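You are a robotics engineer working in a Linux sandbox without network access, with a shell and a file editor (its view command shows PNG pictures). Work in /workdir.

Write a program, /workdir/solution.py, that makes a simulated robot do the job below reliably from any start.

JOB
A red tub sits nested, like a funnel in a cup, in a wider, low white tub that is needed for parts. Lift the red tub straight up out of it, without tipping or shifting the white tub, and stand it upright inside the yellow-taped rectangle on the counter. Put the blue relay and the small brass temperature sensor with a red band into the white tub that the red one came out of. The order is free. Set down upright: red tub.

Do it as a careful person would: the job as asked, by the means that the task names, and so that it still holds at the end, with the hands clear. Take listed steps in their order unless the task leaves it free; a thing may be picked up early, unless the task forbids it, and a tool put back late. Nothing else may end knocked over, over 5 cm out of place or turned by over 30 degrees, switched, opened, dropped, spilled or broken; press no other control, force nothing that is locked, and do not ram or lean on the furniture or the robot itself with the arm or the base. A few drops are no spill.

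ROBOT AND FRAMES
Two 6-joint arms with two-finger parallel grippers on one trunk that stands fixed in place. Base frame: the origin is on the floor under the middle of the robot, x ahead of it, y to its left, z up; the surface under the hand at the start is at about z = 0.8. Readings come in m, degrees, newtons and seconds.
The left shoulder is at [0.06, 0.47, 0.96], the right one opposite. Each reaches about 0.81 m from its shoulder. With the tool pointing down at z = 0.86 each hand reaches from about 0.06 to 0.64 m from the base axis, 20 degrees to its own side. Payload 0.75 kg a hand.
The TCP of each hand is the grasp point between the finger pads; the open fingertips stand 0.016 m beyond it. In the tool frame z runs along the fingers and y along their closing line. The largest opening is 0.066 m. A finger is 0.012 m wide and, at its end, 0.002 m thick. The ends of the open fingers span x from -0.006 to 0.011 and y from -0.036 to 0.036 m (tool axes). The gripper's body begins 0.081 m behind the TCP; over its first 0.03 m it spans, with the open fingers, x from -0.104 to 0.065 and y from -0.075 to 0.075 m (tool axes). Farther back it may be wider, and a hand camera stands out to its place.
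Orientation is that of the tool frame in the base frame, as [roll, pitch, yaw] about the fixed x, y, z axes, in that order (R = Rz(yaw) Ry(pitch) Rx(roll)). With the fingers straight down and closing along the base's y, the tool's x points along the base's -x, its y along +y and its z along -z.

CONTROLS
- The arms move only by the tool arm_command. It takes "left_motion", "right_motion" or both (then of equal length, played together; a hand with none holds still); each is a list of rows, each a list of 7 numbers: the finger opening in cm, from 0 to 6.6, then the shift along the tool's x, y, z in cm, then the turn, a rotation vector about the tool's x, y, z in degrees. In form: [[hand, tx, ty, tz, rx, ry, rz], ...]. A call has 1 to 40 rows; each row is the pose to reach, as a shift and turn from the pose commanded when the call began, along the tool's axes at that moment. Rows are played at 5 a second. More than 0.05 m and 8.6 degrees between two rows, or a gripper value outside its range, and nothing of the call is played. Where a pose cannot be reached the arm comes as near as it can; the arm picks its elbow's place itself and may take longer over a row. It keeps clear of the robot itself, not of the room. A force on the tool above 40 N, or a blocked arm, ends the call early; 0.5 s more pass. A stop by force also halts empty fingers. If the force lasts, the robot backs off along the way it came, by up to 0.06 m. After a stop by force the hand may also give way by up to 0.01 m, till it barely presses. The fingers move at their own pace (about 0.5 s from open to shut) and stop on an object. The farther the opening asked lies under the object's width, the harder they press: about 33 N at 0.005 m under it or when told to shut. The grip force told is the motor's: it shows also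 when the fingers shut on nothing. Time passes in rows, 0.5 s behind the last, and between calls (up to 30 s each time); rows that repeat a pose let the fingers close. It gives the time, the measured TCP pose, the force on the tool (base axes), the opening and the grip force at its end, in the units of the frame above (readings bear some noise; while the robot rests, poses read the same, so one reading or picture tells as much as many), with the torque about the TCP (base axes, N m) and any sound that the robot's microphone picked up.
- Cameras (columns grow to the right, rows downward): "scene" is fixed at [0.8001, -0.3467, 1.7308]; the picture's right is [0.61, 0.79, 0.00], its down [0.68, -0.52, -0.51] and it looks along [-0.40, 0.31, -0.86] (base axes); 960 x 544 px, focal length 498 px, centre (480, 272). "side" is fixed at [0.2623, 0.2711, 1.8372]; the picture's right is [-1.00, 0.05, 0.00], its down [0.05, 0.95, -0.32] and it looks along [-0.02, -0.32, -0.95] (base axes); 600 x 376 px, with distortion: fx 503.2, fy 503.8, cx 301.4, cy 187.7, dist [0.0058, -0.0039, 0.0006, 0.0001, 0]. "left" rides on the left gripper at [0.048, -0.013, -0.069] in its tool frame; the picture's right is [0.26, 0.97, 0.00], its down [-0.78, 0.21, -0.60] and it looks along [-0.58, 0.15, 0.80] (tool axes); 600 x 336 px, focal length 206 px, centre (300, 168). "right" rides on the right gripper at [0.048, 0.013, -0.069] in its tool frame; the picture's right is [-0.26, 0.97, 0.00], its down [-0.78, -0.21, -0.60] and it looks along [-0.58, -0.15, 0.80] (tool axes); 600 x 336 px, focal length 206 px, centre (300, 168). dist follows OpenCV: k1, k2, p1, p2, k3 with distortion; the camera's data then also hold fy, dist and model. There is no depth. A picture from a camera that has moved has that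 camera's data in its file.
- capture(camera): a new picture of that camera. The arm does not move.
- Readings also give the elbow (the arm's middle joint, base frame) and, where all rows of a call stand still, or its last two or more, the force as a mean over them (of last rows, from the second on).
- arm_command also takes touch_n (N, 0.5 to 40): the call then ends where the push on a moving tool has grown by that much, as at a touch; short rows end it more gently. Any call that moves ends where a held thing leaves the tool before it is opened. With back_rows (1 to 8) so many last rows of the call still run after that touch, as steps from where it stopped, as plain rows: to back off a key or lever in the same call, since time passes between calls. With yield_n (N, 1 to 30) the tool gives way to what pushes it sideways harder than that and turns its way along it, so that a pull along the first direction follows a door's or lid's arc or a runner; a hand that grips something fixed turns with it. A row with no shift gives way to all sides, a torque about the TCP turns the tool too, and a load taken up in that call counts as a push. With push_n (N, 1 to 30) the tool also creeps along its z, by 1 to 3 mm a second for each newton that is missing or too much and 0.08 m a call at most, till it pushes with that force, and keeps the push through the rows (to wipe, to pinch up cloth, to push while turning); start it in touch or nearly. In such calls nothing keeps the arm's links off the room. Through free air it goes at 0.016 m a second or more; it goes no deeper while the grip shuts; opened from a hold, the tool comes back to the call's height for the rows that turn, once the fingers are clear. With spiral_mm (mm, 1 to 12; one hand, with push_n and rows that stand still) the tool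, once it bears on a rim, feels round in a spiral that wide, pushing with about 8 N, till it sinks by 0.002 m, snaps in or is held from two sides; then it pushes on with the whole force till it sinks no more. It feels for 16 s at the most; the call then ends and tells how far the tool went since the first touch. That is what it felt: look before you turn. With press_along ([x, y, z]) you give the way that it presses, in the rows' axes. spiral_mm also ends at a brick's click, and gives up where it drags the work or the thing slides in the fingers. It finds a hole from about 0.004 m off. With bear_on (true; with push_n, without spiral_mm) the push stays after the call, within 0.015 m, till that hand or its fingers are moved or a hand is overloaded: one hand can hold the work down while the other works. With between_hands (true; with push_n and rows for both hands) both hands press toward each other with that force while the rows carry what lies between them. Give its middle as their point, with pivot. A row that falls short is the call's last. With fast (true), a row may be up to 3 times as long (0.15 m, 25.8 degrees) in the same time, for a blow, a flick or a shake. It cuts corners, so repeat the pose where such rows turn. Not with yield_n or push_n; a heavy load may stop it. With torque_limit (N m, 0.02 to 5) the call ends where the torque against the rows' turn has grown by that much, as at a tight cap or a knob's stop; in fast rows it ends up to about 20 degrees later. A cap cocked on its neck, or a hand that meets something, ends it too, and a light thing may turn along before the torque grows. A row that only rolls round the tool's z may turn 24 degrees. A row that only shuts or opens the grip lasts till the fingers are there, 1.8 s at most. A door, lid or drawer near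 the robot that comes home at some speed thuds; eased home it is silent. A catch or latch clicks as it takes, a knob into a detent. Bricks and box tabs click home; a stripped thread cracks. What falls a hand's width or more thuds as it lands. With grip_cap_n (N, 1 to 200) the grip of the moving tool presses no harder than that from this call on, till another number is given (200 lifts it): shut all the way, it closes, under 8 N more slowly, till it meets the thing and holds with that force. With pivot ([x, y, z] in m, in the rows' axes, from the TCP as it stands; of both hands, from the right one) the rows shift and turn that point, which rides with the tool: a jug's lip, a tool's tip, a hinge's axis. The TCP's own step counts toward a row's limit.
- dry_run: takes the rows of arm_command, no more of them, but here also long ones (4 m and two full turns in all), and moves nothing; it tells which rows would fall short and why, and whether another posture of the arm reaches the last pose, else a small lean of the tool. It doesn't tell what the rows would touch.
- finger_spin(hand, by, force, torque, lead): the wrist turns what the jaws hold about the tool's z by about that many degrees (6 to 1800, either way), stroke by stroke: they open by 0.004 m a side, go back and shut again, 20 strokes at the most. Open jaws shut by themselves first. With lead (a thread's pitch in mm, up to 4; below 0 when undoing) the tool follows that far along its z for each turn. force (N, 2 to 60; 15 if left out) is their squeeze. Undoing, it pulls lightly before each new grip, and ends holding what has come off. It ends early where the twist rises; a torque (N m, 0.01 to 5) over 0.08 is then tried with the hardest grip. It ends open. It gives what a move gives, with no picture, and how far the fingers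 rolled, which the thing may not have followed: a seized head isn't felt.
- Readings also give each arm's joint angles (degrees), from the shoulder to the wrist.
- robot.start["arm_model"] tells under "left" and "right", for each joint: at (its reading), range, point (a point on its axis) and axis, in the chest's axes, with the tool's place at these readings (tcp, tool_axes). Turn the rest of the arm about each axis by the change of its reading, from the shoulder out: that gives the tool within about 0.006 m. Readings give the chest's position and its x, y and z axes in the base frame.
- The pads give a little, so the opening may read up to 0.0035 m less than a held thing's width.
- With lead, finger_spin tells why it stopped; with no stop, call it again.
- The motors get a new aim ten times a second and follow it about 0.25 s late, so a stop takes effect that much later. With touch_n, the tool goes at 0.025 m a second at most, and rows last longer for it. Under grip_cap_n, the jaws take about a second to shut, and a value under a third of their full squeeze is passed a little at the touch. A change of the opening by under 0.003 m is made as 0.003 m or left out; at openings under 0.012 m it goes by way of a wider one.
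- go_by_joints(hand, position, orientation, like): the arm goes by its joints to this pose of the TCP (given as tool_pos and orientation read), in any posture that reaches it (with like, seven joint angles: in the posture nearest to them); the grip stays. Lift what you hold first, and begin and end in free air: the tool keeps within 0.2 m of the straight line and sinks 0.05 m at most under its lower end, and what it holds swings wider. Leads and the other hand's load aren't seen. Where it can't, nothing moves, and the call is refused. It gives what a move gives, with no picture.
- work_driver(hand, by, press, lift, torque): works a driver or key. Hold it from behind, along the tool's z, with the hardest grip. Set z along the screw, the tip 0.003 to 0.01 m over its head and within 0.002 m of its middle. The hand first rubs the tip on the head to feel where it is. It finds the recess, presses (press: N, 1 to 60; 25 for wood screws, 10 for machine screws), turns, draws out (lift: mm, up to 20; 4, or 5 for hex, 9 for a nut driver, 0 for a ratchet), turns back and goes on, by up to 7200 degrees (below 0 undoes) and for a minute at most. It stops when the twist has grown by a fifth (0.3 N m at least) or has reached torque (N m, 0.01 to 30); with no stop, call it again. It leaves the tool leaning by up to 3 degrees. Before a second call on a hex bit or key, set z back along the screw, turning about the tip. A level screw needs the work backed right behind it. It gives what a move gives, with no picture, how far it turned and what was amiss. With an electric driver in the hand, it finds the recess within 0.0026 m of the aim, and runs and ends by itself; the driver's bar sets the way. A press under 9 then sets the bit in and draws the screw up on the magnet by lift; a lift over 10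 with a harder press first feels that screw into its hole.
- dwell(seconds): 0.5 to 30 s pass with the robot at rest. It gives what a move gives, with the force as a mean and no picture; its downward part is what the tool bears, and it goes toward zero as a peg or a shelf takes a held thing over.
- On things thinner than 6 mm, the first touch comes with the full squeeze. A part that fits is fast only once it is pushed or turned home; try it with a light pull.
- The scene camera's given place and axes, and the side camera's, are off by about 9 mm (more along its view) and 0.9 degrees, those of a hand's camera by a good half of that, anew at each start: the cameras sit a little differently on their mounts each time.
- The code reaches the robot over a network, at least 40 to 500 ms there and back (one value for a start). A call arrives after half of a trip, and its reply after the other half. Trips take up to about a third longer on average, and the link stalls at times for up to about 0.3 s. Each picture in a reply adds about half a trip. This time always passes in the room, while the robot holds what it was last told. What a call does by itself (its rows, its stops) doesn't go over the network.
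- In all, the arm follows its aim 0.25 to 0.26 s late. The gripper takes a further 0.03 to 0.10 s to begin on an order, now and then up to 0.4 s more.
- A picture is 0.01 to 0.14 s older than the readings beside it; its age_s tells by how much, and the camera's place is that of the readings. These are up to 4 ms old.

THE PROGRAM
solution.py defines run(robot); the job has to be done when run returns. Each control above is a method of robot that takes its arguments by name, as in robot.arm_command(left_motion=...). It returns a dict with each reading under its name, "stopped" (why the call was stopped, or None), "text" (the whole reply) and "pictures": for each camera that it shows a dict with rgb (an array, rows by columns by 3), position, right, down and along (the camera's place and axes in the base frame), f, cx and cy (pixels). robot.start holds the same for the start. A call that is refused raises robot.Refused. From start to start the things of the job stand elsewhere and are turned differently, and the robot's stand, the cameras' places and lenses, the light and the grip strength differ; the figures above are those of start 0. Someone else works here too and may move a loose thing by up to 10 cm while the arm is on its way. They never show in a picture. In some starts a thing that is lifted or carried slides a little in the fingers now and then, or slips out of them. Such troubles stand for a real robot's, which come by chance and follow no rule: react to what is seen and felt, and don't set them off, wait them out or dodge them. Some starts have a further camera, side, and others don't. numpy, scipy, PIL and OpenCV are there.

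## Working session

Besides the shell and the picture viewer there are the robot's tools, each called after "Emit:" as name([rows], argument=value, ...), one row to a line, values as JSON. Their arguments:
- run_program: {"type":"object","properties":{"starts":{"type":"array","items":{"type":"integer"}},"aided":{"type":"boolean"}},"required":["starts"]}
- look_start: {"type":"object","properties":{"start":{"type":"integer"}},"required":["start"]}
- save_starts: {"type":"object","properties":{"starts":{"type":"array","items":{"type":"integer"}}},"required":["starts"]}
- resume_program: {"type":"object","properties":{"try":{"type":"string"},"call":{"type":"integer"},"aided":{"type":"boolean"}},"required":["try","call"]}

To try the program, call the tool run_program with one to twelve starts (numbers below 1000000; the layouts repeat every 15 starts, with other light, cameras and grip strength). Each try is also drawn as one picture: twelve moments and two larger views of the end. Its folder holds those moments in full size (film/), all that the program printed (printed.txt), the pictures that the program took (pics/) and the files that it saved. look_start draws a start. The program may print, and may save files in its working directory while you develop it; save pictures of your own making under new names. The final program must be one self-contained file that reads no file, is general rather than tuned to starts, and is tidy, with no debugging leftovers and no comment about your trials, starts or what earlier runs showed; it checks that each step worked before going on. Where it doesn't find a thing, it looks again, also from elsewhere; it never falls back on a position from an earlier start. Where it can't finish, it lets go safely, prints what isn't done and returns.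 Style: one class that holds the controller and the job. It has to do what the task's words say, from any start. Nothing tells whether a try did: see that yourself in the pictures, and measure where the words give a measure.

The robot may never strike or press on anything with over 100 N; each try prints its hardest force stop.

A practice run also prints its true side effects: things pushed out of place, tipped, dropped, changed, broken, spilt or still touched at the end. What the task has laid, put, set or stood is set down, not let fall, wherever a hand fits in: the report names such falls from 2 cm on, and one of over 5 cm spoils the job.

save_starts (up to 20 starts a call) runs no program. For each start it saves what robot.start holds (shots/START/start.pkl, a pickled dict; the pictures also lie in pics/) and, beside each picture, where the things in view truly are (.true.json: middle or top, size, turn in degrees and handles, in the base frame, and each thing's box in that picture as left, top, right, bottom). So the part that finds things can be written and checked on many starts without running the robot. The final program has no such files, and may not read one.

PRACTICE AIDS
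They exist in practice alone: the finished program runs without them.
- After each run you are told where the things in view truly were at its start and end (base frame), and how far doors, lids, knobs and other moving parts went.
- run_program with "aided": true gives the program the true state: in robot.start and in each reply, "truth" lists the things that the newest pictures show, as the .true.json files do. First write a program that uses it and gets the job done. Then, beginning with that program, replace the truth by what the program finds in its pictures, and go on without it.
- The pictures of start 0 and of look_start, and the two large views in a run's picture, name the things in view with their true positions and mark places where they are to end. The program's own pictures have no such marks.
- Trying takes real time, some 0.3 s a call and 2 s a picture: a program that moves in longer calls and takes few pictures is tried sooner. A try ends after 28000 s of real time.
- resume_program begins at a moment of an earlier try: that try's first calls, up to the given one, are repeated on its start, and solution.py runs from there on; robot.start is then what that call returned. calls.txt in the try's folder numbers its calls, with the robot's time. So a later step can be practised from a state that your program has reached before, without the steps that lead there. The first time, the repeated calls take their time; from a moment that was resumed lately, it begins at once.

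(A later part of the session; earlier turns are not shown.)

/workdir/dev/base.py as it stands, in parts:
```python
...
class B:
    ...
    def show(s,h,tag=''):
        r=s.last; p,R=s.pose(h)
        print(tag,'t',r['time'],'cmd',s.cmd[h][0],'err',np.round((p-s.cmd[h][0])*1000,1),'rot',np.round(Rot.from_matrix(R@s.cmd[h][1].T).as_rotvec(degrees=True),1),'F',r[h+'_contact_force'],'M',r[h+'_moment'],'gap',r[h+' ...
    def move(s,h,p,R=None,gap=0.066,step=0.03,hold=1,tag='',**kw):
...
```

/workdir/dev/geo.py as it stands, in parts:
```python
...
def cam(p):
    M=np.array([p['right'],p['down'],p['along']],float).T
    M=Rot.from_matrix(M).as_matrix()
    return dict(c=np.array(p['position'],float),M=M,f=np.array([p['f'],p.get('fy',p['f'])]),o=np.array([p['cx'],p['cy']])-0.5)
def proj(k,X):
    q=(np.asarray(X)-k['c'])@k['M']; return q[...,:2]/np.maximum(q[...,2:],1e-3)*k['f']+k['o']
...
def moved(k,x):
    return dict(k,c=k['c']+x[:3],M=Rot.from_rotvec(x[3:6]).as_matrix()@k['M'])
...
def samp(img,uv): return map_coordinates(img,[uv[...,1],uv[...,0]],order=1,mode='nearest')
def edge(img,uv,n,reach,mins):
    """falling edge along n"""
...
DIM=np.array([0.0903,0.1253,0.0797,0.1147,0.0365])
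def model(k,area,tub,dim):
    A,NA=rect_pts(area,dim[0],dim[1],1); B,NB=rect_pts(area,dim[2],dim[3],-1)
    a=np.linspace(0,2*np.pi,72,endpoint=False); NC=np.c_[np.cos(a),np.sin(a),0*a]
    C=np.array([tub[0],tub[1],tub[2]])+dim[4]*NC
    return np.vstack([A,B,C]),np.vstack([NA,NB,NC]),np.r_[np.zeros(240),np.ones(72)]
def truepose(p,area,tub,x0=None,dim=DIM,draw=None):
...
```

View /workdir/pics/sheet.png

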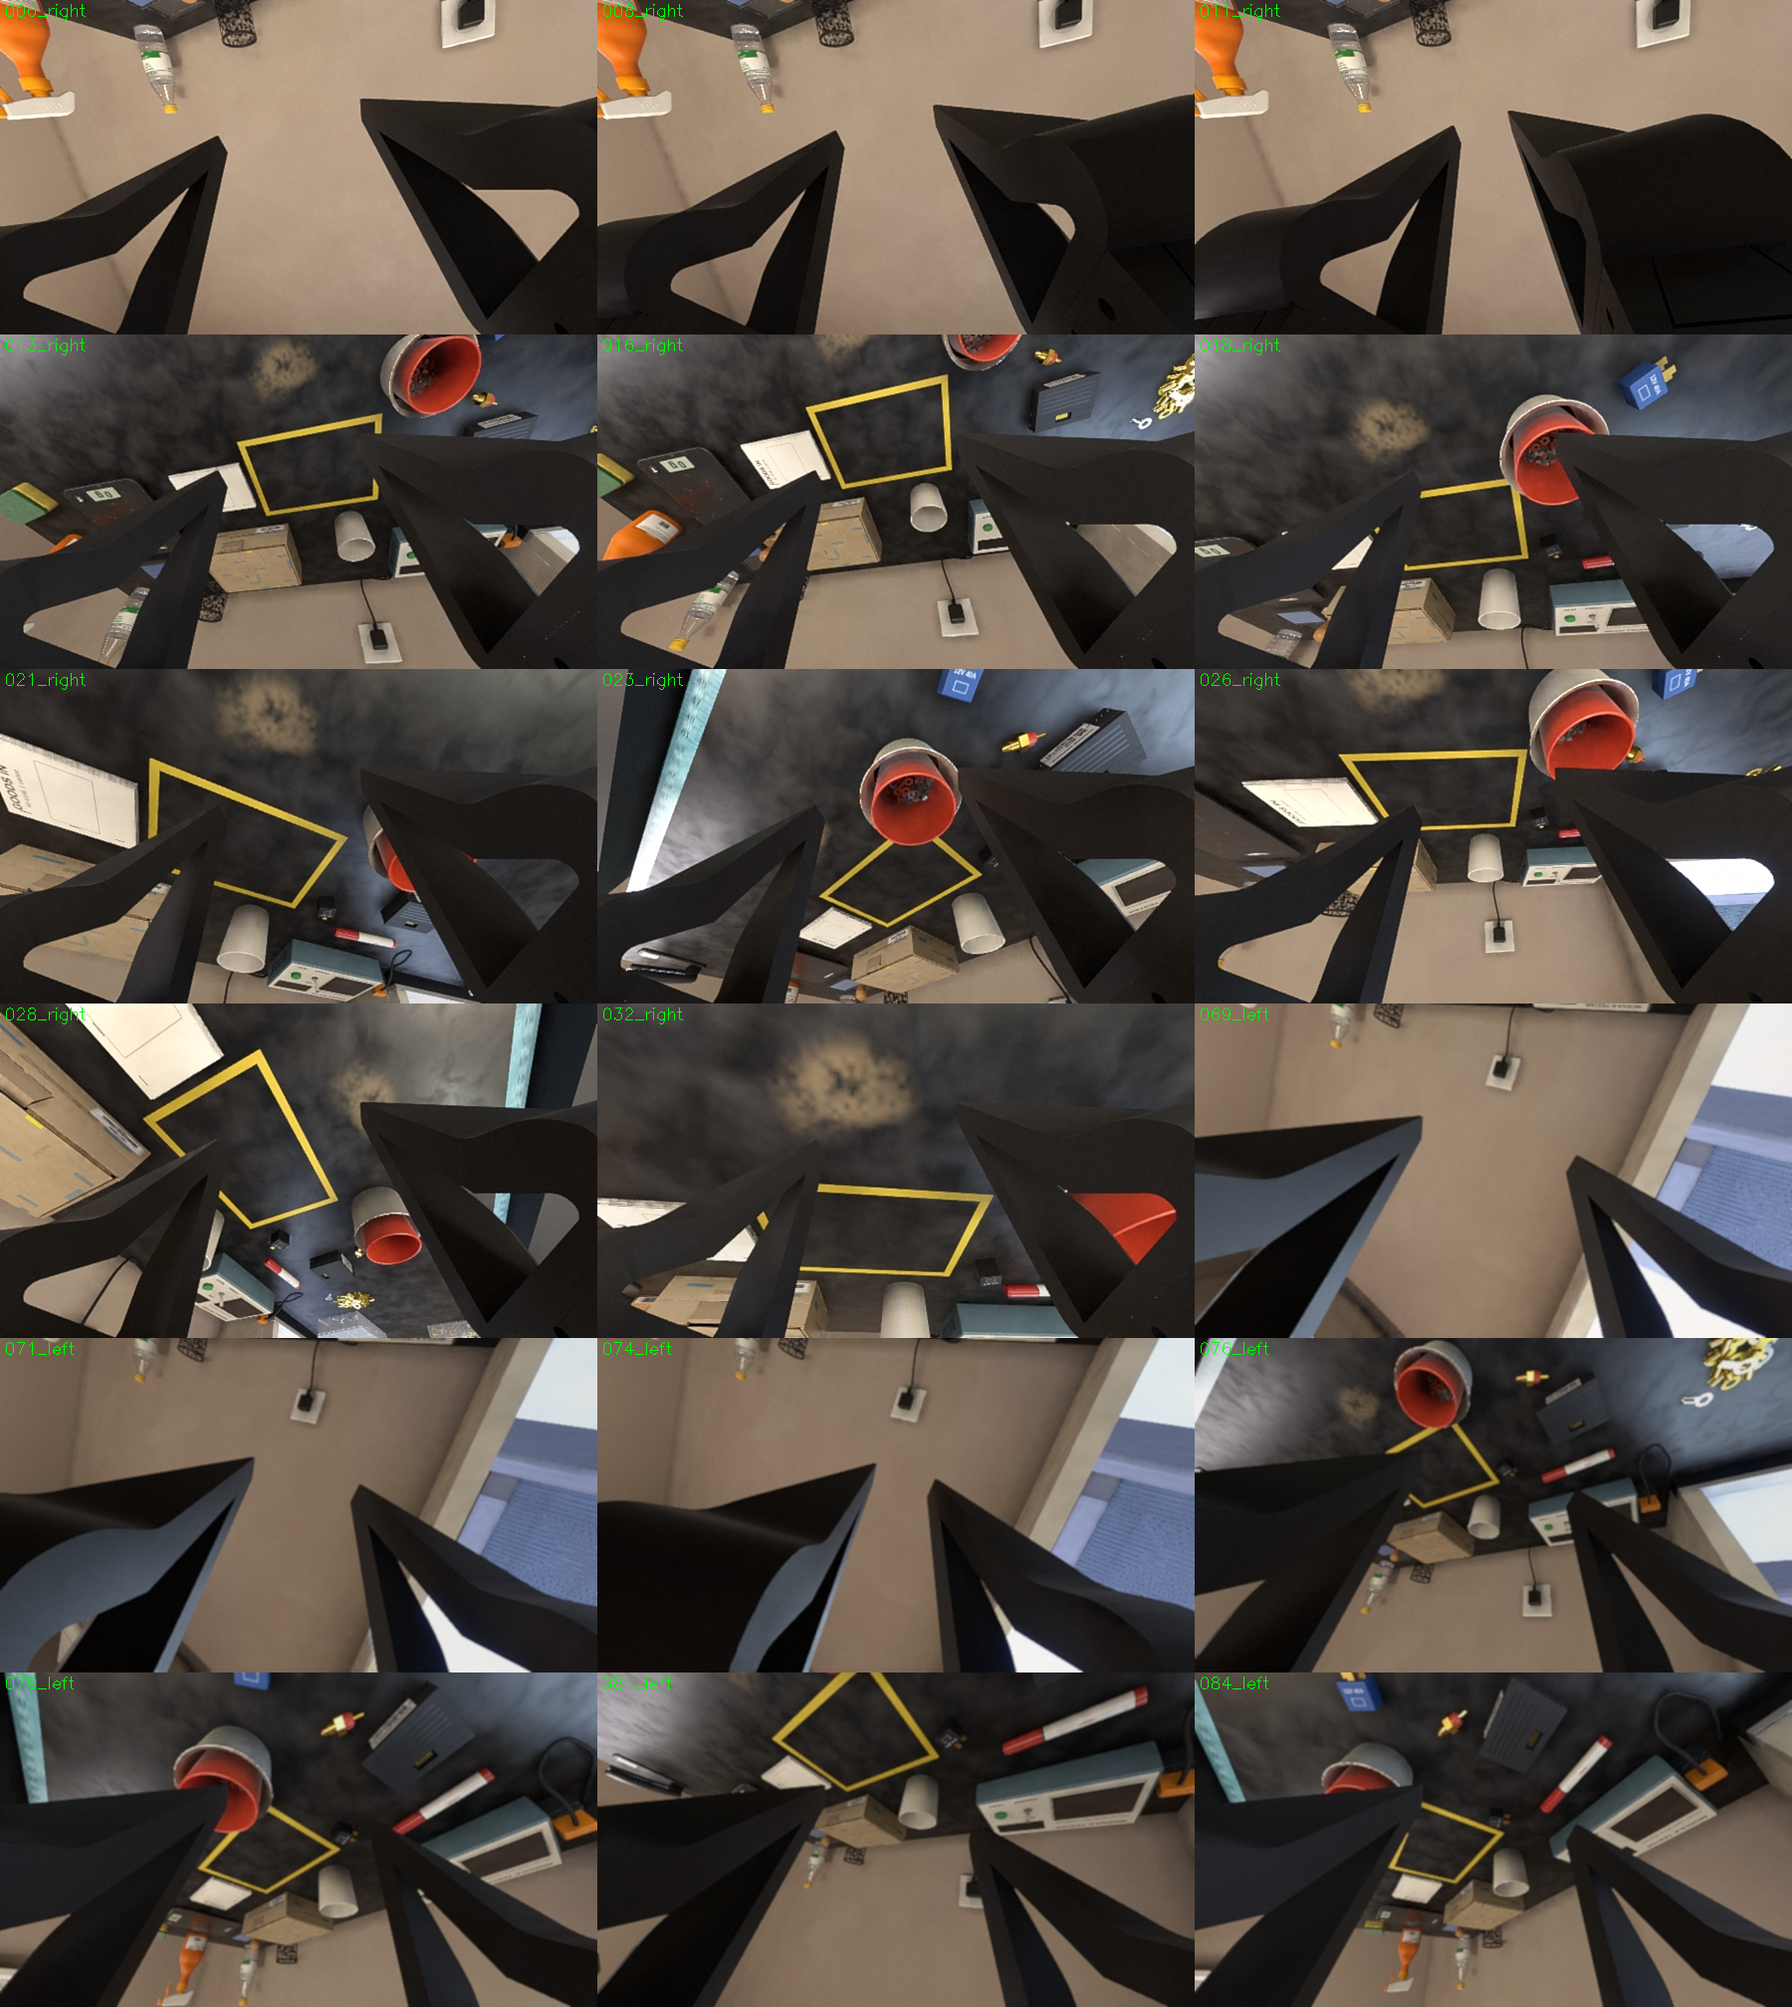

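```bash
cd /workdir; cat >> dev/geo.py <<'E'
def rz(a): c,s=np.cos(a),np.sin(a); return np.array([[c,-s,0],[s,c,0],[0,0,1]])
def ry(a): c,s=np.cos(a),np.sin(a); return np.array([[c,0,s],[0,1,0],[-s,0,c]])
SH={'left':np.array([0.06,0.47,0.96]),'right':np.array([0.06,-0.47,0.96])}
def fk(h,q):
    R=rz(q[0])@ry(q[1]); p=SH[h]+R@[0.0596,0,0.3]; R=R@ry(q[2]); p=p+R@[0,0,0.3]; R=R@rz(q[3])@ry(q[4])@rz(q[5]); return p+R@[0,0,0.1998],R
def ik(h,p,R):
    w=p-0.1998*R[:,2]-SH[h]; q1=np.arctan2(w[1],w[0]); D=np.linalg.norm(w); a=np.hypot(0.0596,0.3); b=0.3; al=np.arctan2(0.0596,0.3)
    e=np.arccos(np.clip((D*D-a*a-b*b)/(2*a*b),-1,1)); q2=np.arctan2(np.hypot(w[0],w[1]),w[2])-np.arctan2(b*np.sin(e),a+b*np.cos(e))-al; q3=e+al
    W=(rz(q1)@ry(q2+q3)).T@R
    return np.array([q1,q2,q3,np.arctan2(W[1,2],W[0,2]),np.arccos(W[2,2]),np.arctan2(W[2,1],-W[2,0])])
def rpose(e,h): return np.array(e[h+'_tool_pos']),Rot.from_euler('xyz',e[h+'_orientation'],degrees=True).as_matrix()
E
cat > dev/k2.py <<'E'
import sys; sys.path.insert(0,'dev')
from geo import *
L=pickle.load(open('runs/003_start4/log.pkl','rb')); h='right'; pq=None
for j,e in enumerate(L[:52]):
    if 'time' in e:
        q=np.degrees(ik(h,*rpose(e,h))); c=np.degrees(ik(h,*e['cmd'][h]))
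        if j==0: print(q,e[h+'_joint angles'])
        else: print(j,e['tag'][5:],'dc',np.round(c-pc,1),'err',np.round(q-c,2),np.round((rpose(e,h)[0]-e['cmd'][h][0])*1000,1))
        pq,pc=q,c
for h in('left','right'):
  A=[]
  for s in range(20):
    d=pickle.load(open(f'shots/{s}/start.pkl','rb')); p,R=rpose(d,h); k=cam(d['pictures'][h]); A.append(np.r_[R.T@(k['c']-p),(R.T@k['M']).T.ravel(),k['f'][0]])
  print(np.mean(A,0),np.std(A,0).max())
E
python3 dev/k2.py
```

```text
[34.6865  8.1013 81.0817 -0.1279 91.5124 34.5817] [34.6, 8.1, 0.0, 81.0, -0.1, 91.6, 34.5]
1  dc [0. 0. 0. 0. 0. 0.] err [-0.01  0.03 -0.04  0.03 -0.13 -0.  ] [0.5 0.4 0. ]
2  dc [-10.9 -20.1  32.7 -64.5 -52.6  42.8] err [-0.29  0.73 -0.16  0.69 -0.31  0.01] [ 2.4  0.2 -5.4]
3  dc [0. 0. 0. 0. 0. 0.] err [-0.24  0.77 -0.2   0.64 -0.16  0.07] [ 2.4  0.2 -5.4]
5  dc [0. 0. 0. 0. 0. 0.] err [-0.29  0.74 -0.21  0.73 -0.27 -0.13] [ 2.5  0.2 -5.2]
7  dc [0. 0. 0. 0. 0. 0.] err [-0.28  0.74 -0.19  0.54 -0.27 -0.06] [ 2.6  0.1 -5. ]
9  dc [  9.5  16.6 -33.4  64.6  56.  -44.1] err [-0.22 -0.63  0.6   0.   -0.32 -0.02] [-0.9 -2.3  1.1]
11  dc [  0.1  19.1 -35.6   0.   16.5   0.1] err [-0.12 -0.7   0.65 -0.09 -0.25  0.05] [-1.1 -2.2  2.4]
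13  dc [ 14.5  -8.5  40.2   0.  -31.7  14.5] err [-0.24  1.19  0.03 -0.09 -0.08 -0.13] [ 1.9 -1.1 -9.1]
15  dc [-12.5  -8.6  15.9   0.   -7.4 -47.5] err [ 0.3   1.48 -0.65 -0.19  0.38  0.45] [ 0.8  2.2 -6.6]
17  dc [ 18.   19.9 -31.5   0.   11.6  88. ] err [-0.09 -0.88  1.05 -0.28 -0.68 -0.26] [ 0.2 -2.7  2. ]
19  dc [ -4.2 -28.4  36.6 -14.3 -23.2 -43.8] err [ 0.14  1.16 -0.38 -0.12  0.25  0.26] [ 0.8  1.7 -5.8]
21  dc [ -31.2    9.1   -9.9   14.3   15.7 -101.6] err [-0.23 -0.87  0.6   0.57  0.02  0.04] [-3.2 -0.6  2.8]
23  dc [18.3 -2.6  5.4  0.  -2.8 78.3] err [-0.22  1.22 -0.36  0.04  0.1  -0.44] [ 2.1 -0.1 -6.1]
24  dc [  0.    8.1  10.    0.  -18.1   0. ] err [-0.07 -0.81 -0.44  0.06  0.27 -0.21] [2.7 1.6 7.2]
26 step dc [-0.3  0.4 -0.6  0.   0.2 -0.3] err [ 0.16 -0.71  0.1   0.01  0.07  0.06] [-0.5  1.   4.2]
27 step dc [-0.3  0.4 -0.6  0.   0.2 -0.3] err [ 0.08 -0.82  0.71  0.03 -0.11 -0.04] [-2.7 -1.2  2.3]
28 step dc [-0.3  0.4 -0.6  0.   0.2 -0.3] err [ 0.21 -0.84  0.66  0.01 -0.35  0.1 ] [-2.2  0.2  2.7]
29 step dc [-0.3  0.4 -0.6  0.   0.2 -0.3] err [ 0.26 -0.8   0.44  0.02 -0.18  0.05] [-1.8  0.9  3.4]
30 step dc [ 0.3 -0.4  0.6  0.  -0.2  0.3] err [-0.   -0.41 -0.15  0.02  0.02 -0.21] [1.2 0.9 3.4]
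31 step dc [ 0.3 -0.4  0.6  0.  -0.2  0.3] err [-0.07 -0.03 -0.6  -0.06  0.22 -0.24] [2.9 1.3 2.8]
32 step dc [ 0.3 -0.4  0.6  0.  -0.2  0.3] err [-0.06  0.35 -0.76 -0.04  0.32 -0.13] [2.9 1.5 1. ]
33 step dc [ 0.3 -0.4  0.6  0.  -0.2  0.3] err [-0.08  0.68 -0.77 -0.03  0.31 -0.16] [ 2.6  1.2 -1.1]
34 step dc [ 0.4  0.3 -0.4  0.   0.1  0.4] err [-0.13  0.44 -0.39 -0.02  0.17 -0.21] [ 1.5  0.  -1.2]
35 step dc [ 0.4  0.3 -0.4  0.   0.1  0.4] err [-0.17  0.14  0.04 -0.02  0.04 -0.35] [ 0.2 -1.3 -1.1]
36 step dc [ 0.4  0.3 -0.4  0.   0.1  0.4] err [-0.01 -0.15  0.48 -0.02 -0.11 -0.2 ] [-1.9 -1.6 -1.1]
37 step dc [ 0.4  0.3 -0.4  0.   0.1  0.4] err [ 0.01 -0.42  0.37 -0.03 -0.26 -0.08] [-0.6 -0.5  1.2]
38 step dc [-0.4 -0.3  0.4  0.  -0.1 -0.4] err [ 0.27 -0.13 -0.07 -0.03 -0.11  0.19] [-0.2  2.   1.2]
39 step dc [-0.4 -0.3  0.4  0.  -0.1 -0.4] err [ 0.08  0.17 -0.54 -0.02  0.05 -0.1 ] [2.1 2.2 1.2]
40 step dc [-0.4 -0.3  0.4  0.  -0.1 -0.4] err [ 0.17  0.46 -0.47 -0.07  0.13  0.11] [ 0.9  1.8 -1. ]
41 step dc [-0.4 -0.3  0.4  0.  -0.1 -0.4] err [ 0.17  0.7  -0.48 -0.05  0.22  0.1 ] [ 0.4  1.5 -2.5]
42 step dc [ 0.  -0.8 -0.5  0.   1.3  0. ] err [ 0.16  1.02  0.11 -0.05 -0.15  0.09] [-1.9 -0.3 -7.1]
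43 step dc [ 0.  -0.8 -0.6  0.   1.3  0. ] err [ 0.12  1.11  0.67 -0.04 -0.48  0.03] [ -3.7  -1.9 -10.1]
44 step dc [ 0.  -0.7 -0.6  0.   1.3 -0. ] err [ 0.16  1.19  0.44 -0.06 -0.1   0.08] [-3.6 -1.6 -9.6]
45 step dc [ 0.  -0.7 -0.6  0.   1.3  0. ] err [ 0.15  1.21  0.64 -0.06 -0.33  0.07] [ -3.8  -1.8 -10.7]
46 step dc [ 0.   0.7  0.6  0.  -1.3 -0. ] err [ 0.13  0.57 -0.06 -0.03  0.26  0.04] [-1.4 -0.1 -3.4]
47 step dc [ 0.   0.7  0.6  0.  -1.3  0. ] err [ 0.15 -0.2  -0.49 -0.06  0.28  0.08] [1.4 2.  3.5]
48 step dc [ 0.   0.8  0.6  0.  -1.3  0. ] err [ 0.14 -0.82 -0.39 -0.06  0.27  0.07] [1.7 2.2 7.1]
49 step dc [ 0.   0.8  0.5  0.  -1.3 -0. ] err [ 0.13 -0.88 -0.31 -0.06  0.25  0.06] [1.6 2.  7.1]
50  dc [  0.  -10.  -17.4   0.   27.4   0. ] err [ 0.26  1.32  0.38 -0.05 -0.17  0.16] [ -0.7   1.4 -10.5]
51  dc [-43.4 -24.5  10.    0.   14.5 -28.4] err [-1.02  0.68  1.05  0.75 -0.61 -1.03] [ 0.5 -1.8 -8.3]
[  0.0481  -0.0116  -0.0684   0.2561   0.9667  -0.0001  -0.7757   0.2054  -0.5968  -0.5769   0.1529   0.8024 205.6   ] 0.0011273483263155638
[  0.0487   0.0123  -0.0693  -0.256    0.9667  -0.0001  -0.7756  -0.2054  -0.5969  -0.5771  -0.1527   0.8023 205.6   ] 0.0009976236835860187
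```

```bash
cd /workdir; cat > dev/k3.py <<'E'
import sys; sys.path.insert(0,'dev')
from geo import *
import os,warnings; warnings.simplefilter('ignore')
if not os.path.exists('dev/k3.pkl'):
  D={}
  for run in sorted(glob.glob('runs/003_*')):
    L=pickle.load(open(run+'/log.pkl','rb')); th={t['name']:t for t in L[0]['truth']}
    area=np.array(th['packing area']['top']); tub=np.array(th['tub of nuts']['centre'][:2]+[0.889])
    for j,e in enumerate(L):
        if 'time' in e: rd=e
        for h in('left','right'):
            if h in e['pictures'] and 'sil' not in e['tag']:
                x,i=truepose(e['pictures'][h],area,tub)
                if abs(x[:3]).max()<0.03 and i['n'][0]>100 and i['res']<0.5: D.setdefault((run,h),[]).append((cam(e['pictures'][h]),rpose(rd,h),area,tub,x,i))
  pickle.dump(D,open('dev/k3.pkl','wb'))
D=pickle.load(open('dev/k3.pkl','rb'))
for (run,h),V in D.items():
    def camof(k,pr,v):
        p,R=pr; q=ik(h,p,R); p2,R2=fk(h,q+v[:6]); c=R.T@(k['c']-p)+v[6:9]; M=Rot.from_rotvec(v[9:12]).as_matrix()@R.T@k['M']
        return dict(k,c=p2+R2@c+v[12:15],M=R2@M)
    def r(v):
        out=[]
        for k,pr,area,tub,x,i in V:
            X,N,kind=model(k,area,tub,DIM); ok=i['ok']
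            out.append(((proj(camof(k,pr,v),X[ok])-i['E'][ok])*i['nn'][ok]).sum(1))
        return np.r_[np.concatenate(out),v[:6]/0.05*.3,v[6:9]/0.004*.3,v[9:12]/0.007*.3,v[12:15]/0.003*.3]
    v=least_squares(r,np.zeros(15),x_scale=0.01,loss='soft_l1').x
    s=least_squares(r,v,loss='cauchy',f_scale=0.5,x_scale=0.01); v=s.x
    print(run,h,len(V),'dq',np.round(np.degrees(v[:6]),1),'mount',np.round(v[6:9]*1000,1),np.round(np.degrees(v[9:12]),1),'base',np.round(v[12:]*1000,1),'res',np.median(abs(s.fun)).round(2),np.mean([a[5]['res'] for a in V]).round(2))
    if h=='right' and run[-1] in '05':
      for k,pr,area,tub,x,i in V:
        a=camof(k,pr,v); b=moved(k,x)
        print('    ',np.round(x[:3]*1000,1),np.round(np.degrees(x[3:]),1),'left over',np.round((b['c']-a['c'])*1000,1),np.round(Rot.from_matrix(b['M']@a['M'].T).as_rotvec(degrees=True),1),i['n'])
E
time python3 dev/k3.py
```

```text
runs/003_start0 right 9 dq [-0.2 -0.1 -0.2  0.9 -0.6 -4.7] mount [ 6.   6.4 -6.9] [-0.4  0.5  0. ] base [-2.7 -1.5 -1.5] res 0.16 0.15
     [-9.2  3.6  6. ] [1.5 0.5 4.5] left over [ 0.7  1.7 -1.5] [-0.1 -0.  -0.1] (204, 29)
     [-9.5  5.8  5.7] [1.1 0.  4.3] left over [-0.2  4.  -1.4] [-0.5 -0.1 -0.3] (200, 41)
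     [-10.1   1.9   6.4] [1.4 0.1 4.8] left over [-0.5  0.8 -0.8] [-0.1 -0.1  0. ] (240, 24)
     [-8.6  3.7  7.1] [1.6 0.5 4.2] left over [ 0.5  1.1 -0.5] [-0.1 -0.  -0.1] (153, 27)
     [-8.6 -1.9  6.7] [1.3 0.4 4.2] left over [0.  0.1 0.1] [-0. -0. -0.] (207, 7)
     [-6.4  6.3  7.4] [1.7 0.3 4.4] left over [ 0.4  0.2 -0.9] [-0.1 -0.  -0.1] (217, 45)
     [-11.3   2.2   4. ] [-0.1  0.4  4.2] left over [ 0.2  1.1 -0.5] [-0.1 -0.  -0.1] (221, 27)
     [-5.4 -6.5  5.8] [ 0.6 -0.2  4.3] left over [-0.4  0.2 -0.1] [-0. -0. -0.] (219, 27)
     [-11.2  -5.   13.6] [1.6 1.  4.5] left over [-2.6 -5.8  6.9] [0.3 0.8 0.5] (161, 0)
runs/003_start0 left 3 dq [-0.3  0.9 -1.1  0.5  0.7 -3.8] mount [ 2.  3. -8.] [-0.4  0.7 -0.1] base [-1.   2.7 -1.2] res 0.28 0.24
runs/003_start2 right 9 dq [-0.   0.6 -1.6 -0.5  4.1 -0.6] mount [-1.8  3.8 -1.2] [ 0.1 -0.6 -0. ] base [  6.1  -1.1 -11.4] res 0.48 0.31
runs/003_start2 left 4 dq [-1.4  1.5 -3.2  2.8  2.1  2.1] mount [ 5.7 -7.9 -1.6] [-0.9 -1.3  0.1] base [11.9  3.  -6.5] res 0.49 0.31
runs/003_start4 right 9 dq [ 0.7  0.2 -0.5 -1.7 -0.  -3.2] mount [-4.7  3.1  0.1] [-0.4 -0.5 -0. ] base [-1.4  0.2 -1.2] res 0.32 0.25
runs/003_start4 left 4 dq [ 0.8  1.5 -1.7 -2.  -0.3 -2.3] mount [ -0.5 -11.5  -0.6] [ 0.6 -0.6 -0. ] base [ 2.9  3.5 -2.2] res 0.5 0.35
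runs/003_start5 right 9 dq [-0.8 -0.2 -0.3  3.3 -2.9 -1.1] mount [-3.9 -0.3 -0.8] [ 0.1 -0.3 -0. ] base [-11.6  -3.9  -1.6] res 0.37 0.31
     [-2.   2.6  1.5] [ 4.4 -0.8  0.7] left over [ 2.1  1.6 -1.1] [-0.2  0.1  0. ] (240, 25)
     [-3.1  8.   0.1] [ 3.6 -1.6  0.2] left over [ 0.1  7.3 -2.3] [-0.9 -0.2 -0.3] (240, 40)
     [-5.1  6.2 -1.5] [ 3.4 -1.9  1.1] left over [-2.   7.8 -3.8] [-0.9 -0.4 -0.3] (221, 18)
     [-1.8  3.4  2.5] [ 4.4 -0.2 -0.5] left over [ 1.5  1.2 -0.7] [-0.2  0.1 -0. ] (156, 26)
     [-2.7  6.4  0.7] [ 4.3 -1.3 -1. ] left over [0.2 2.1 0.7] [-0.3  0.1 -0.2] (194, 8)
     [-2.9 -0.6  4.2] [ 4.3  0.4 -0.2] left over [ 1.5 -0.2 -1.6] [-0.1  0.1 -0.1] (217, 45)
     [-3.9  5.2  3.8] [ 4.   0.1 -0.1] left over [ 1.3  1.8 -0.3] [-0.3  0.2 -0.1] (201, 31)
     [-5.1  1.3 -4.5] [ 4.9 -2.8 -0.6] left over [-1.2 -2.6 -3.1] [ 0.6 -0.4  0. ] (221, 29)
     [-1.1  4.1  1.9] [ 4.1 -1.3 -1.7] left over [0.2 0.6 0.7] [-0.1  0.2 -0.1] (174, 9)
runs/003_start5 left 5 dq [-1.  -0.8  0.1  3.5  0.1 -0. ] mount [ 2.6 -1.6  2.4] [-0.4 -0.2  0. ] base [  0.2  -5.1 -11.7] res 0.37 0.35
runs/003_start7 right 8 dq [-1.4 -0.3 -0.1  5.  -0.9 -3.3] mount [ 0.5  8.4 -0.4] [-0.4 -0.2 -0. ] base [-3.6 -5.3 -2. ] res 0.37 0.32
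runs/003_start7 left 3 dq [ 0.6 -0.3  1.1 -1.7 -0.7 -2.2] mount [  3.8  -9.9 -10.5] [ 0.2 -1.5 -0. ] base [ 2.8 -1.   2.6] res 0.41 0.35
runs/003_start8 right 9 dq [ 1.7  0.7 -1.7 -4.5  3.1 -2. ] mount [ 3.1  2.7 -5.3] [ 0.2 -0.   0.2] base [  6.2  -1.  -10.2] res 0.46 0.27
runs/003_start8 left 3 dq [-0.4 -0.3  0.5  1.1  1.8  0.1] mount [3.2 2.3 0.6] [ 0.2 -0.  -0. ] base [ 3.5 -4.1 -4. ] res 0.4 0.35
real	0m51.767s
user	1m7.513s
sys	0m0.368s
```

```bash
cd /workdir; cat > dev/f1.py <<'E'
import sys; sys.path.insert(0,'dev')
from geo import *
def toolcam(p,rd,h):
    k=cam(p); t,R=rpose(rd,h); return dict(k,c=R.T@(k['c']-t),M=R.T@k['M'])
D={}
for run in sorted(glob.glob('runs/003_*')):
    for e in pickle.load(open(run+'/log.pkl','rb')):
        if 'time' in e: rd=e
        for h in e['pictures']:
            if 'sil' in e['tag']: D.setdefault((run,h),[]).append((toolcam(e['pictures'][h],rd,h),rd[h+'_finger_gap'],e['pictures'][h]['rgb']))
def segs(m):
    # outer edge A-D, inner edge B-C, tip A2-B
    A=m[0:3];Dd=np.r_[m[3:5],-0.02];B=m[5:8];C=np.r_[m[8:10],-0.04];A2=np.r_[m[0],m[6],m[2]]
    return [(A,Dd,0.03,0.8,14),(B,C,0.03,1,24),(A2,B,0.25,0.8,4)]
def pts(m,g):
    X=[];T=[];S=[]
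    for s in(-1,1):
        for j,(a,b,t0,t1,n) in enumerate(segs(m)):
            t=np.linspace(t0,t1,n)[:,None]; X.append((a+(b-a)*t+[0,g/2,0])*[1,s,1]); T.append(np.tile((b-a)*[1,s,1],(n,1))); S.append(np.full(n,s*(1 if j==0 else -1)))
    return np.vstack(X),np.vstack(T),np.concatenate(S)
def nrm(k,X,T,S):
    t=proj(k,X+T*0.01)-proj(k,X); t/=np.linalg.norm(t,axis=1)[:,None]; return np.c_[-t[:,1],t[:,0]]*S[:,None]
man=[{-1:[(219,137),(228,153),(187,335),(100,203)],1:[(362,100),(363,121),(478,335),(560,107)]},{-1:[(239,131),(248,148),(217,335),(130,197)],1:[(338,105),(340,127),(432,335),(480,120)]},{-1:[(260,126),(267,144),(246,335),(170,187)],1:[(315,111),(319,133),(389,335),(430,131)]}]
def r(v):
    out=[]
    for (k,g,_),mm in zip(D[('runs/003_start4','right')],man):
        k=moved(k,np.r_[-0.004,v[10],0,0,0,0])
        for s in(-1,1):
            (A,Dd,*_),(B,C,*_),_=segs(v); P=proj(k,(np.array([A,B,C,Dd])+[0,g/2,0])*[1,s,1]); o=np.array(mm[s],float)
            out+=list((P[:2]-o[:2]).ravel())
            for a,b in((1,2),(0,3)):
                t=o[b]-o[a]; t/=np.linalg.norm(t); out.append((P[b]-o[a])@[-t[1],t[0]])
    return np.array(out)
s=least_squares(r,np.array([6,0,16,11,20,-6,0,16,-6,0,3])*1e-3,x_scale=0.01); m=s.x[:10]; print(s.x*1000,abs(s.fun).max())
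def gray(rgb): return np.sqrt(rgb.astype(np.float32).max(-1)+4)*16
mounts={}
g1=np.arange(-14,14.1,1)*1e-3; G=np.stack(np.meshgrid(g1,g1,g1),-1).reshape(-1,3)
for key,V in D.items():
    sc=0
    for k,g,rgb in V:
        X,T,S=pts(m,g); n=nrm(k,X,T,S); I=cv2.GaussianBlur(gray(rgb),(0,0),1.5); uv=proj(k,X[None]-G[:,None])
        sc=sc+np.clip(samp(I,uv-3*n)-samp(I,uv+3*n),-20,60).mean(1)
    mounts[key]=np.r_[G[sc.argmax()],0,0,0]
for reach in(7,4,3,3):
    O=[]
    for key,V in D.items():
        for k,g,rgb in V:
            X,T,S=pts(m,g); kk=moved(k,mounts[key]); n=nrm(kk,X,T,S); E,ok=edge(rgb.astype(np.float32).mean(-1),proj(kk,X),n,reach,15); O.append((key,k,g,E,n,ok))
    keys=list(D)
    def r(v):
        out=[]
        for key,k,g,E,n,ok in O:
            j=keys.index(key); x=v[10+6*j:16+6*j]; X,_,_=pts(v[:10],g); out.append(((proj(moved(k,x),X)-E)*n).sum(1)[ok])
        w=v[10:].reshape(-1,6)
        return np.r_[np.concatenate(out),w[:,:3].ravel()/0.004*.3,w[:,3:].ravel()/0.007*.3]
    s=least_squares(r,np.r_[m,np.concatenate([mounts[k] for k in keys])],x_scale=0.01,loss='soft_l1',f_scale=0.5); m=s.x[:10]
    for j,k in enumerate(keys): mounts[k]=s.x[10+6*j:16+6*j]
    print(m*1000,np.median(abs(s.fun)),np.mean([o[5].mean() for o in O]))
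for k in keys: print(k,'given',np.round(D[k][0][0]['c']*1000,1),np.round(mounts[k][:3]*1000,1),np.round(np.degrees(mounts[k][3:]),2))
print(np.mean([mounts[k] for k in keys],0)*1000)
pickle.dump((m,mounts),open('dev/f1.pkl','wb'))
E
time python3 dev/f1.py
```

```text
[ 10.7183  -0.0383  15.3572  13.7275  25.3661   1.5856  -0.5707  14.1657 -20.4618   5.9973   2.4406] 5.2325678755923475
[  7.2076   1.7797  13.553   15.4014  12.9806  -2.5007   0.0293  13.3422 -22.159    5.514 ] 0.22374046783520862 0.9851190476190477
[  7.2007   1.6636  15.4938  14.63    16.5304  -2.5408   0.0192  15.3994 -22.8234   5.6482] 0.19751557454508445 0.972222222222222
[  7.1626   1.7097  16.9013  14.5884  17.9587  -2.5695   0.0127  16.8179 -23.3509   5.7751] 0.19534007618910554 0.9659391534391533
[  7.1296   1.7369  16.7928  14.5176  18.0013  -2.5904   0.0123  16.7253 -23.323    5.7668] 0.19322437867064574 0.9632936507936507
('runs/003_start0', 'right') given [ 48.8  12.  -69.6] [ 5.8  4.6 -7.1] [-0.71  0.47 -0.92]
('runs/003_start0', 'left') given [ 48.  -11.7 -68.4] [ 2.   0.6 -7.9] [-0.49  0.39 -0.55]
('runs/003_start2', 'right') given [ 48.5  12.  -69.4] [-3.2  3.5  3.6] [ 0.11 -0.25 -0.6 ]
('runs/003_start2', 'left') given [ 48.2 -11.6 -68.2] [ 3.  -0.2  1.6] [-0.32 -0.39  0.09]
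('runs/003_start4', 'right') given [ 48.6  12.2 -69.4] [-6.4  2.5  0. ] [-0.35 -0.47  0.03]
('runs/003_start4', 'left') given [ 48.2 -11.6 -68.6] [-4.8 -2.1  8.7] [ 0.66  0.63 -0.34]
('runs/003_start5', 'right') given [ 48.5  12.3 -69.5] [-4.6 -0.  -0.1] [ 0.28 -0.28 -0.24]
('runs/003_start5', 'left') given [ 48.3 -12.  -68.6] [ 2.9 -2.   6.1] [-0.91 -0.29 -1.18]
('runs/003_start7', 'right') given [ 48.4  12.1 -69.5] [ 0.2  7.5 -0.8] [-0.49  0.03 -0.63]
('runs/003_start7', 'left') given [ 48.3 -11.8 -68.4] [ 0.2 -7.5 -9.4] [-0.12 -0.04  0.62]
('runs/003_start8', 'right') given [ 49.   12.5 -69.4] [ 1.3  1.6 -0.6] [0.2  0.06 0.97]
('runs/003_start8', 'left') given [ 48.1 -11.8 -68.5] [ 1.8 -0.6  3.4] [ 0.2  -0.09 -0.12]
[-0.1401  0.659  -0.2158 -2.8251 -0.3435 -4.2084]
real	0m41.418s
user	0m43.660s
sys	0m0.988s
```

```bash
cd /workdir; cat > dev/k4.py <<'E'
import sys; sys.path.insert(0,'dev')
from geo import *
D=pickle.load(open('dev/k3.pkl','rb')); m,mounts=pickle.load(open('dev/f1.pkl','rb'))
dim=np.array([0.09,0.125,0.08,0.115,0.0365])
for (run,h),V in D.items():
    mt=mounts[(run,h)]-[0,0,0.0007,0,0,0]
    def camof(k,pr,v):
        p,R=pr; q=ik(h,p,R); p2,R2=fk(h,q+v[:6]); c=R.T@(k['c']-p)+mt[:3]+v[6:9]; M=Rot.from_rotvec(v[9:12]+mt[3:]).as_matrix()@R.T@k['M']
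        return dict(k,c=p2+R2@c+v[12:15],M=R2@M,f=k['f']*(1+v[17]))
    def r(v):
        out=[]
        for k,pr,area,tub,x,i in V:
            X,N,kind=model(k,area+[0,0,v[19]],tub,dim+[0,0,0,0,v[18]]); ok=i['ok']
            out.append(((proj(camof(k,pr,v),X[ok])-i['E'][ok])*i['nn'][ok]).sum(1)+np.where(kind[ok]==0,v[15],v[16])*100)
        return np.r_[np.concatenate(out),v[:6]/0.05*.3,v[6:9]/0.001*.3,v[9:12]/0.005*.3,v[12:15]/0.01*.3,v[19]/0.0003]
    v=least_squares(r,np.zeros(20),x_scale=0.01,loss='soft_l1').x
    s=least_squares(r,v,loss='cauchy',f_scale=0.5,x_scale=0.01); v=s.x
    print(run[-6:],h,len(V),'dq',np.round(np.degrees(v[:6]),1),'dm',np.round(v[6:9]*1000,1),np.round(np.degrees(v[9:12]),1),'base',np.round(v[12:15]*1000,1),'bias,f%',np.round(v[15:18]*100,2),np.round(v[18:]*1000,1),'res',np.median(abs(s.fun)).round(2))
E
time python3 dev/k4.py
```

```text
start0 right 9 dq [-0.2 -0.  -0.2  0.8 -0.7 -3.7] dm [0.1 0.6 0.4] [ 0.3  0.1 -0. ] base [-3.  -0.9 -1.1] bias,f% [ 0.04 -0.15 -0.06] [0.7 0.1] res 0.13
start0 left 3 dq [-0.3  0.6 -1.   0.5  1.2 -3.3] dm [ 1.3 -0.1  0.3] [ 0.2  0.1 -0. ] base [3.3 2.  0.2] bias,f% [0.44 0.53 0.07] [0.2 0. ] res 0.06
start2 right 9 dq [ 0.4  0.2  0.  -0.4  2.9  0.2] dm [ 1.2 -0.5  0.4] [-0.2 -0.2  0.1] base [11.  -2.6  0.1] bias,f% [ 0.52  1.49 -0.43] [-0.5 -0. ] res 0.15
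start2 left 4 dq [-1.1  1.3 -2.   3.3  0.6  2.3] dm [ 1.  -0.5 -0.4] [ 0.  -0.3  0. ] base [-0.5  0.6  0.5] bias,f% [ 0.78  0.48 -0.25] [ 0.2 -0. ] res 0.08
start4 right 9 dq [ 0.5  0.3 -0.4 -1.7 -0.2 -3.4] dm [ 1.2 -0.6 -0.1] [-0.2  0.   0. ] base [-2.9  2.   0.2] bias,f% [ 0.48  0.25 -0.06] [0.5 0. ] res 0.07
start4 left 4 dq [ 0.9 -0.6  1.1 -1.7 -1.8 -2.1] dm [ 0.3 -3.6 -1.6] [ 0.2 -0.3  0. ] base [-3.6 -0.3  0.3] bias,f% [ 0.74  1.39 -0.65] [-0.8  0. ] res 0.06
start5 right 9 dq [-1.  -0.  -0.4  3.3 -3.  -1. ] dm [-0.  -0.8 -0.2] [-0.2  0.   0.1] base [-12.4  -3.2  -0.9] bias,f% [ 0.54  0.28 -0.2 ] [0.3 0. ] res 0.11
start5 left 5 dq [-0.9 -0.3  0.2  3.5 -0.3  1.2] dm [ 0.3  0.5 -0.7] [ 0.6 -0.  -0. ] base [-2.6 -4.6 -3.3] bias,f% [ 0.6   0.   -0.31] [0.5 0. ] res 0.09
start7 right 8 dq [-1.5 -0.3 -0.1  5.  -1.  -2.8] dm [ 0.2 -0.   1.1] [ 0.1 -0.2  0. ] base [-4.4 -4.5 -1.7] bias,f% [ 0.54 -0.49 -0.12] [0.7 0. ] res 0.11
start7 left 3 dq [ 0.7 -0.8  2.3 -1.6 -2.3 -2.9] dm [ 0.6 -0.5  0.5] [ 0.3 -0.4 -0. ] base [-1.7  0.6  5.5] bias,f% [ 0.68  1.69 -0.18] [-1.5  0. ] res 0.08
start8 right 9 dq [ 1.5  0.5 -0.4 -4.5  2.1 -2.9] dm [ 1.2  0.2 -1.8] [-0.2  0.   0.1] base [ 6.9  1.3 -2.6] bias,f% [ 0.51  1.43 -0.33] [-0.6 -0. ] res 0.16
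start8 left 3 dq [-0.4  0.6 -0.4  0.9  1.8  0.2] dm [ 1.8  0.5 -2.7] [ 0.   0.1 -0. ] base [4.5 1.3 1.6] bias,f% [ 0.68  0.15 -0.05] [ 0.5 -0.1] res 0.08
real	0m21.103s
user	0m36.735s
sys	0m0.208s
```

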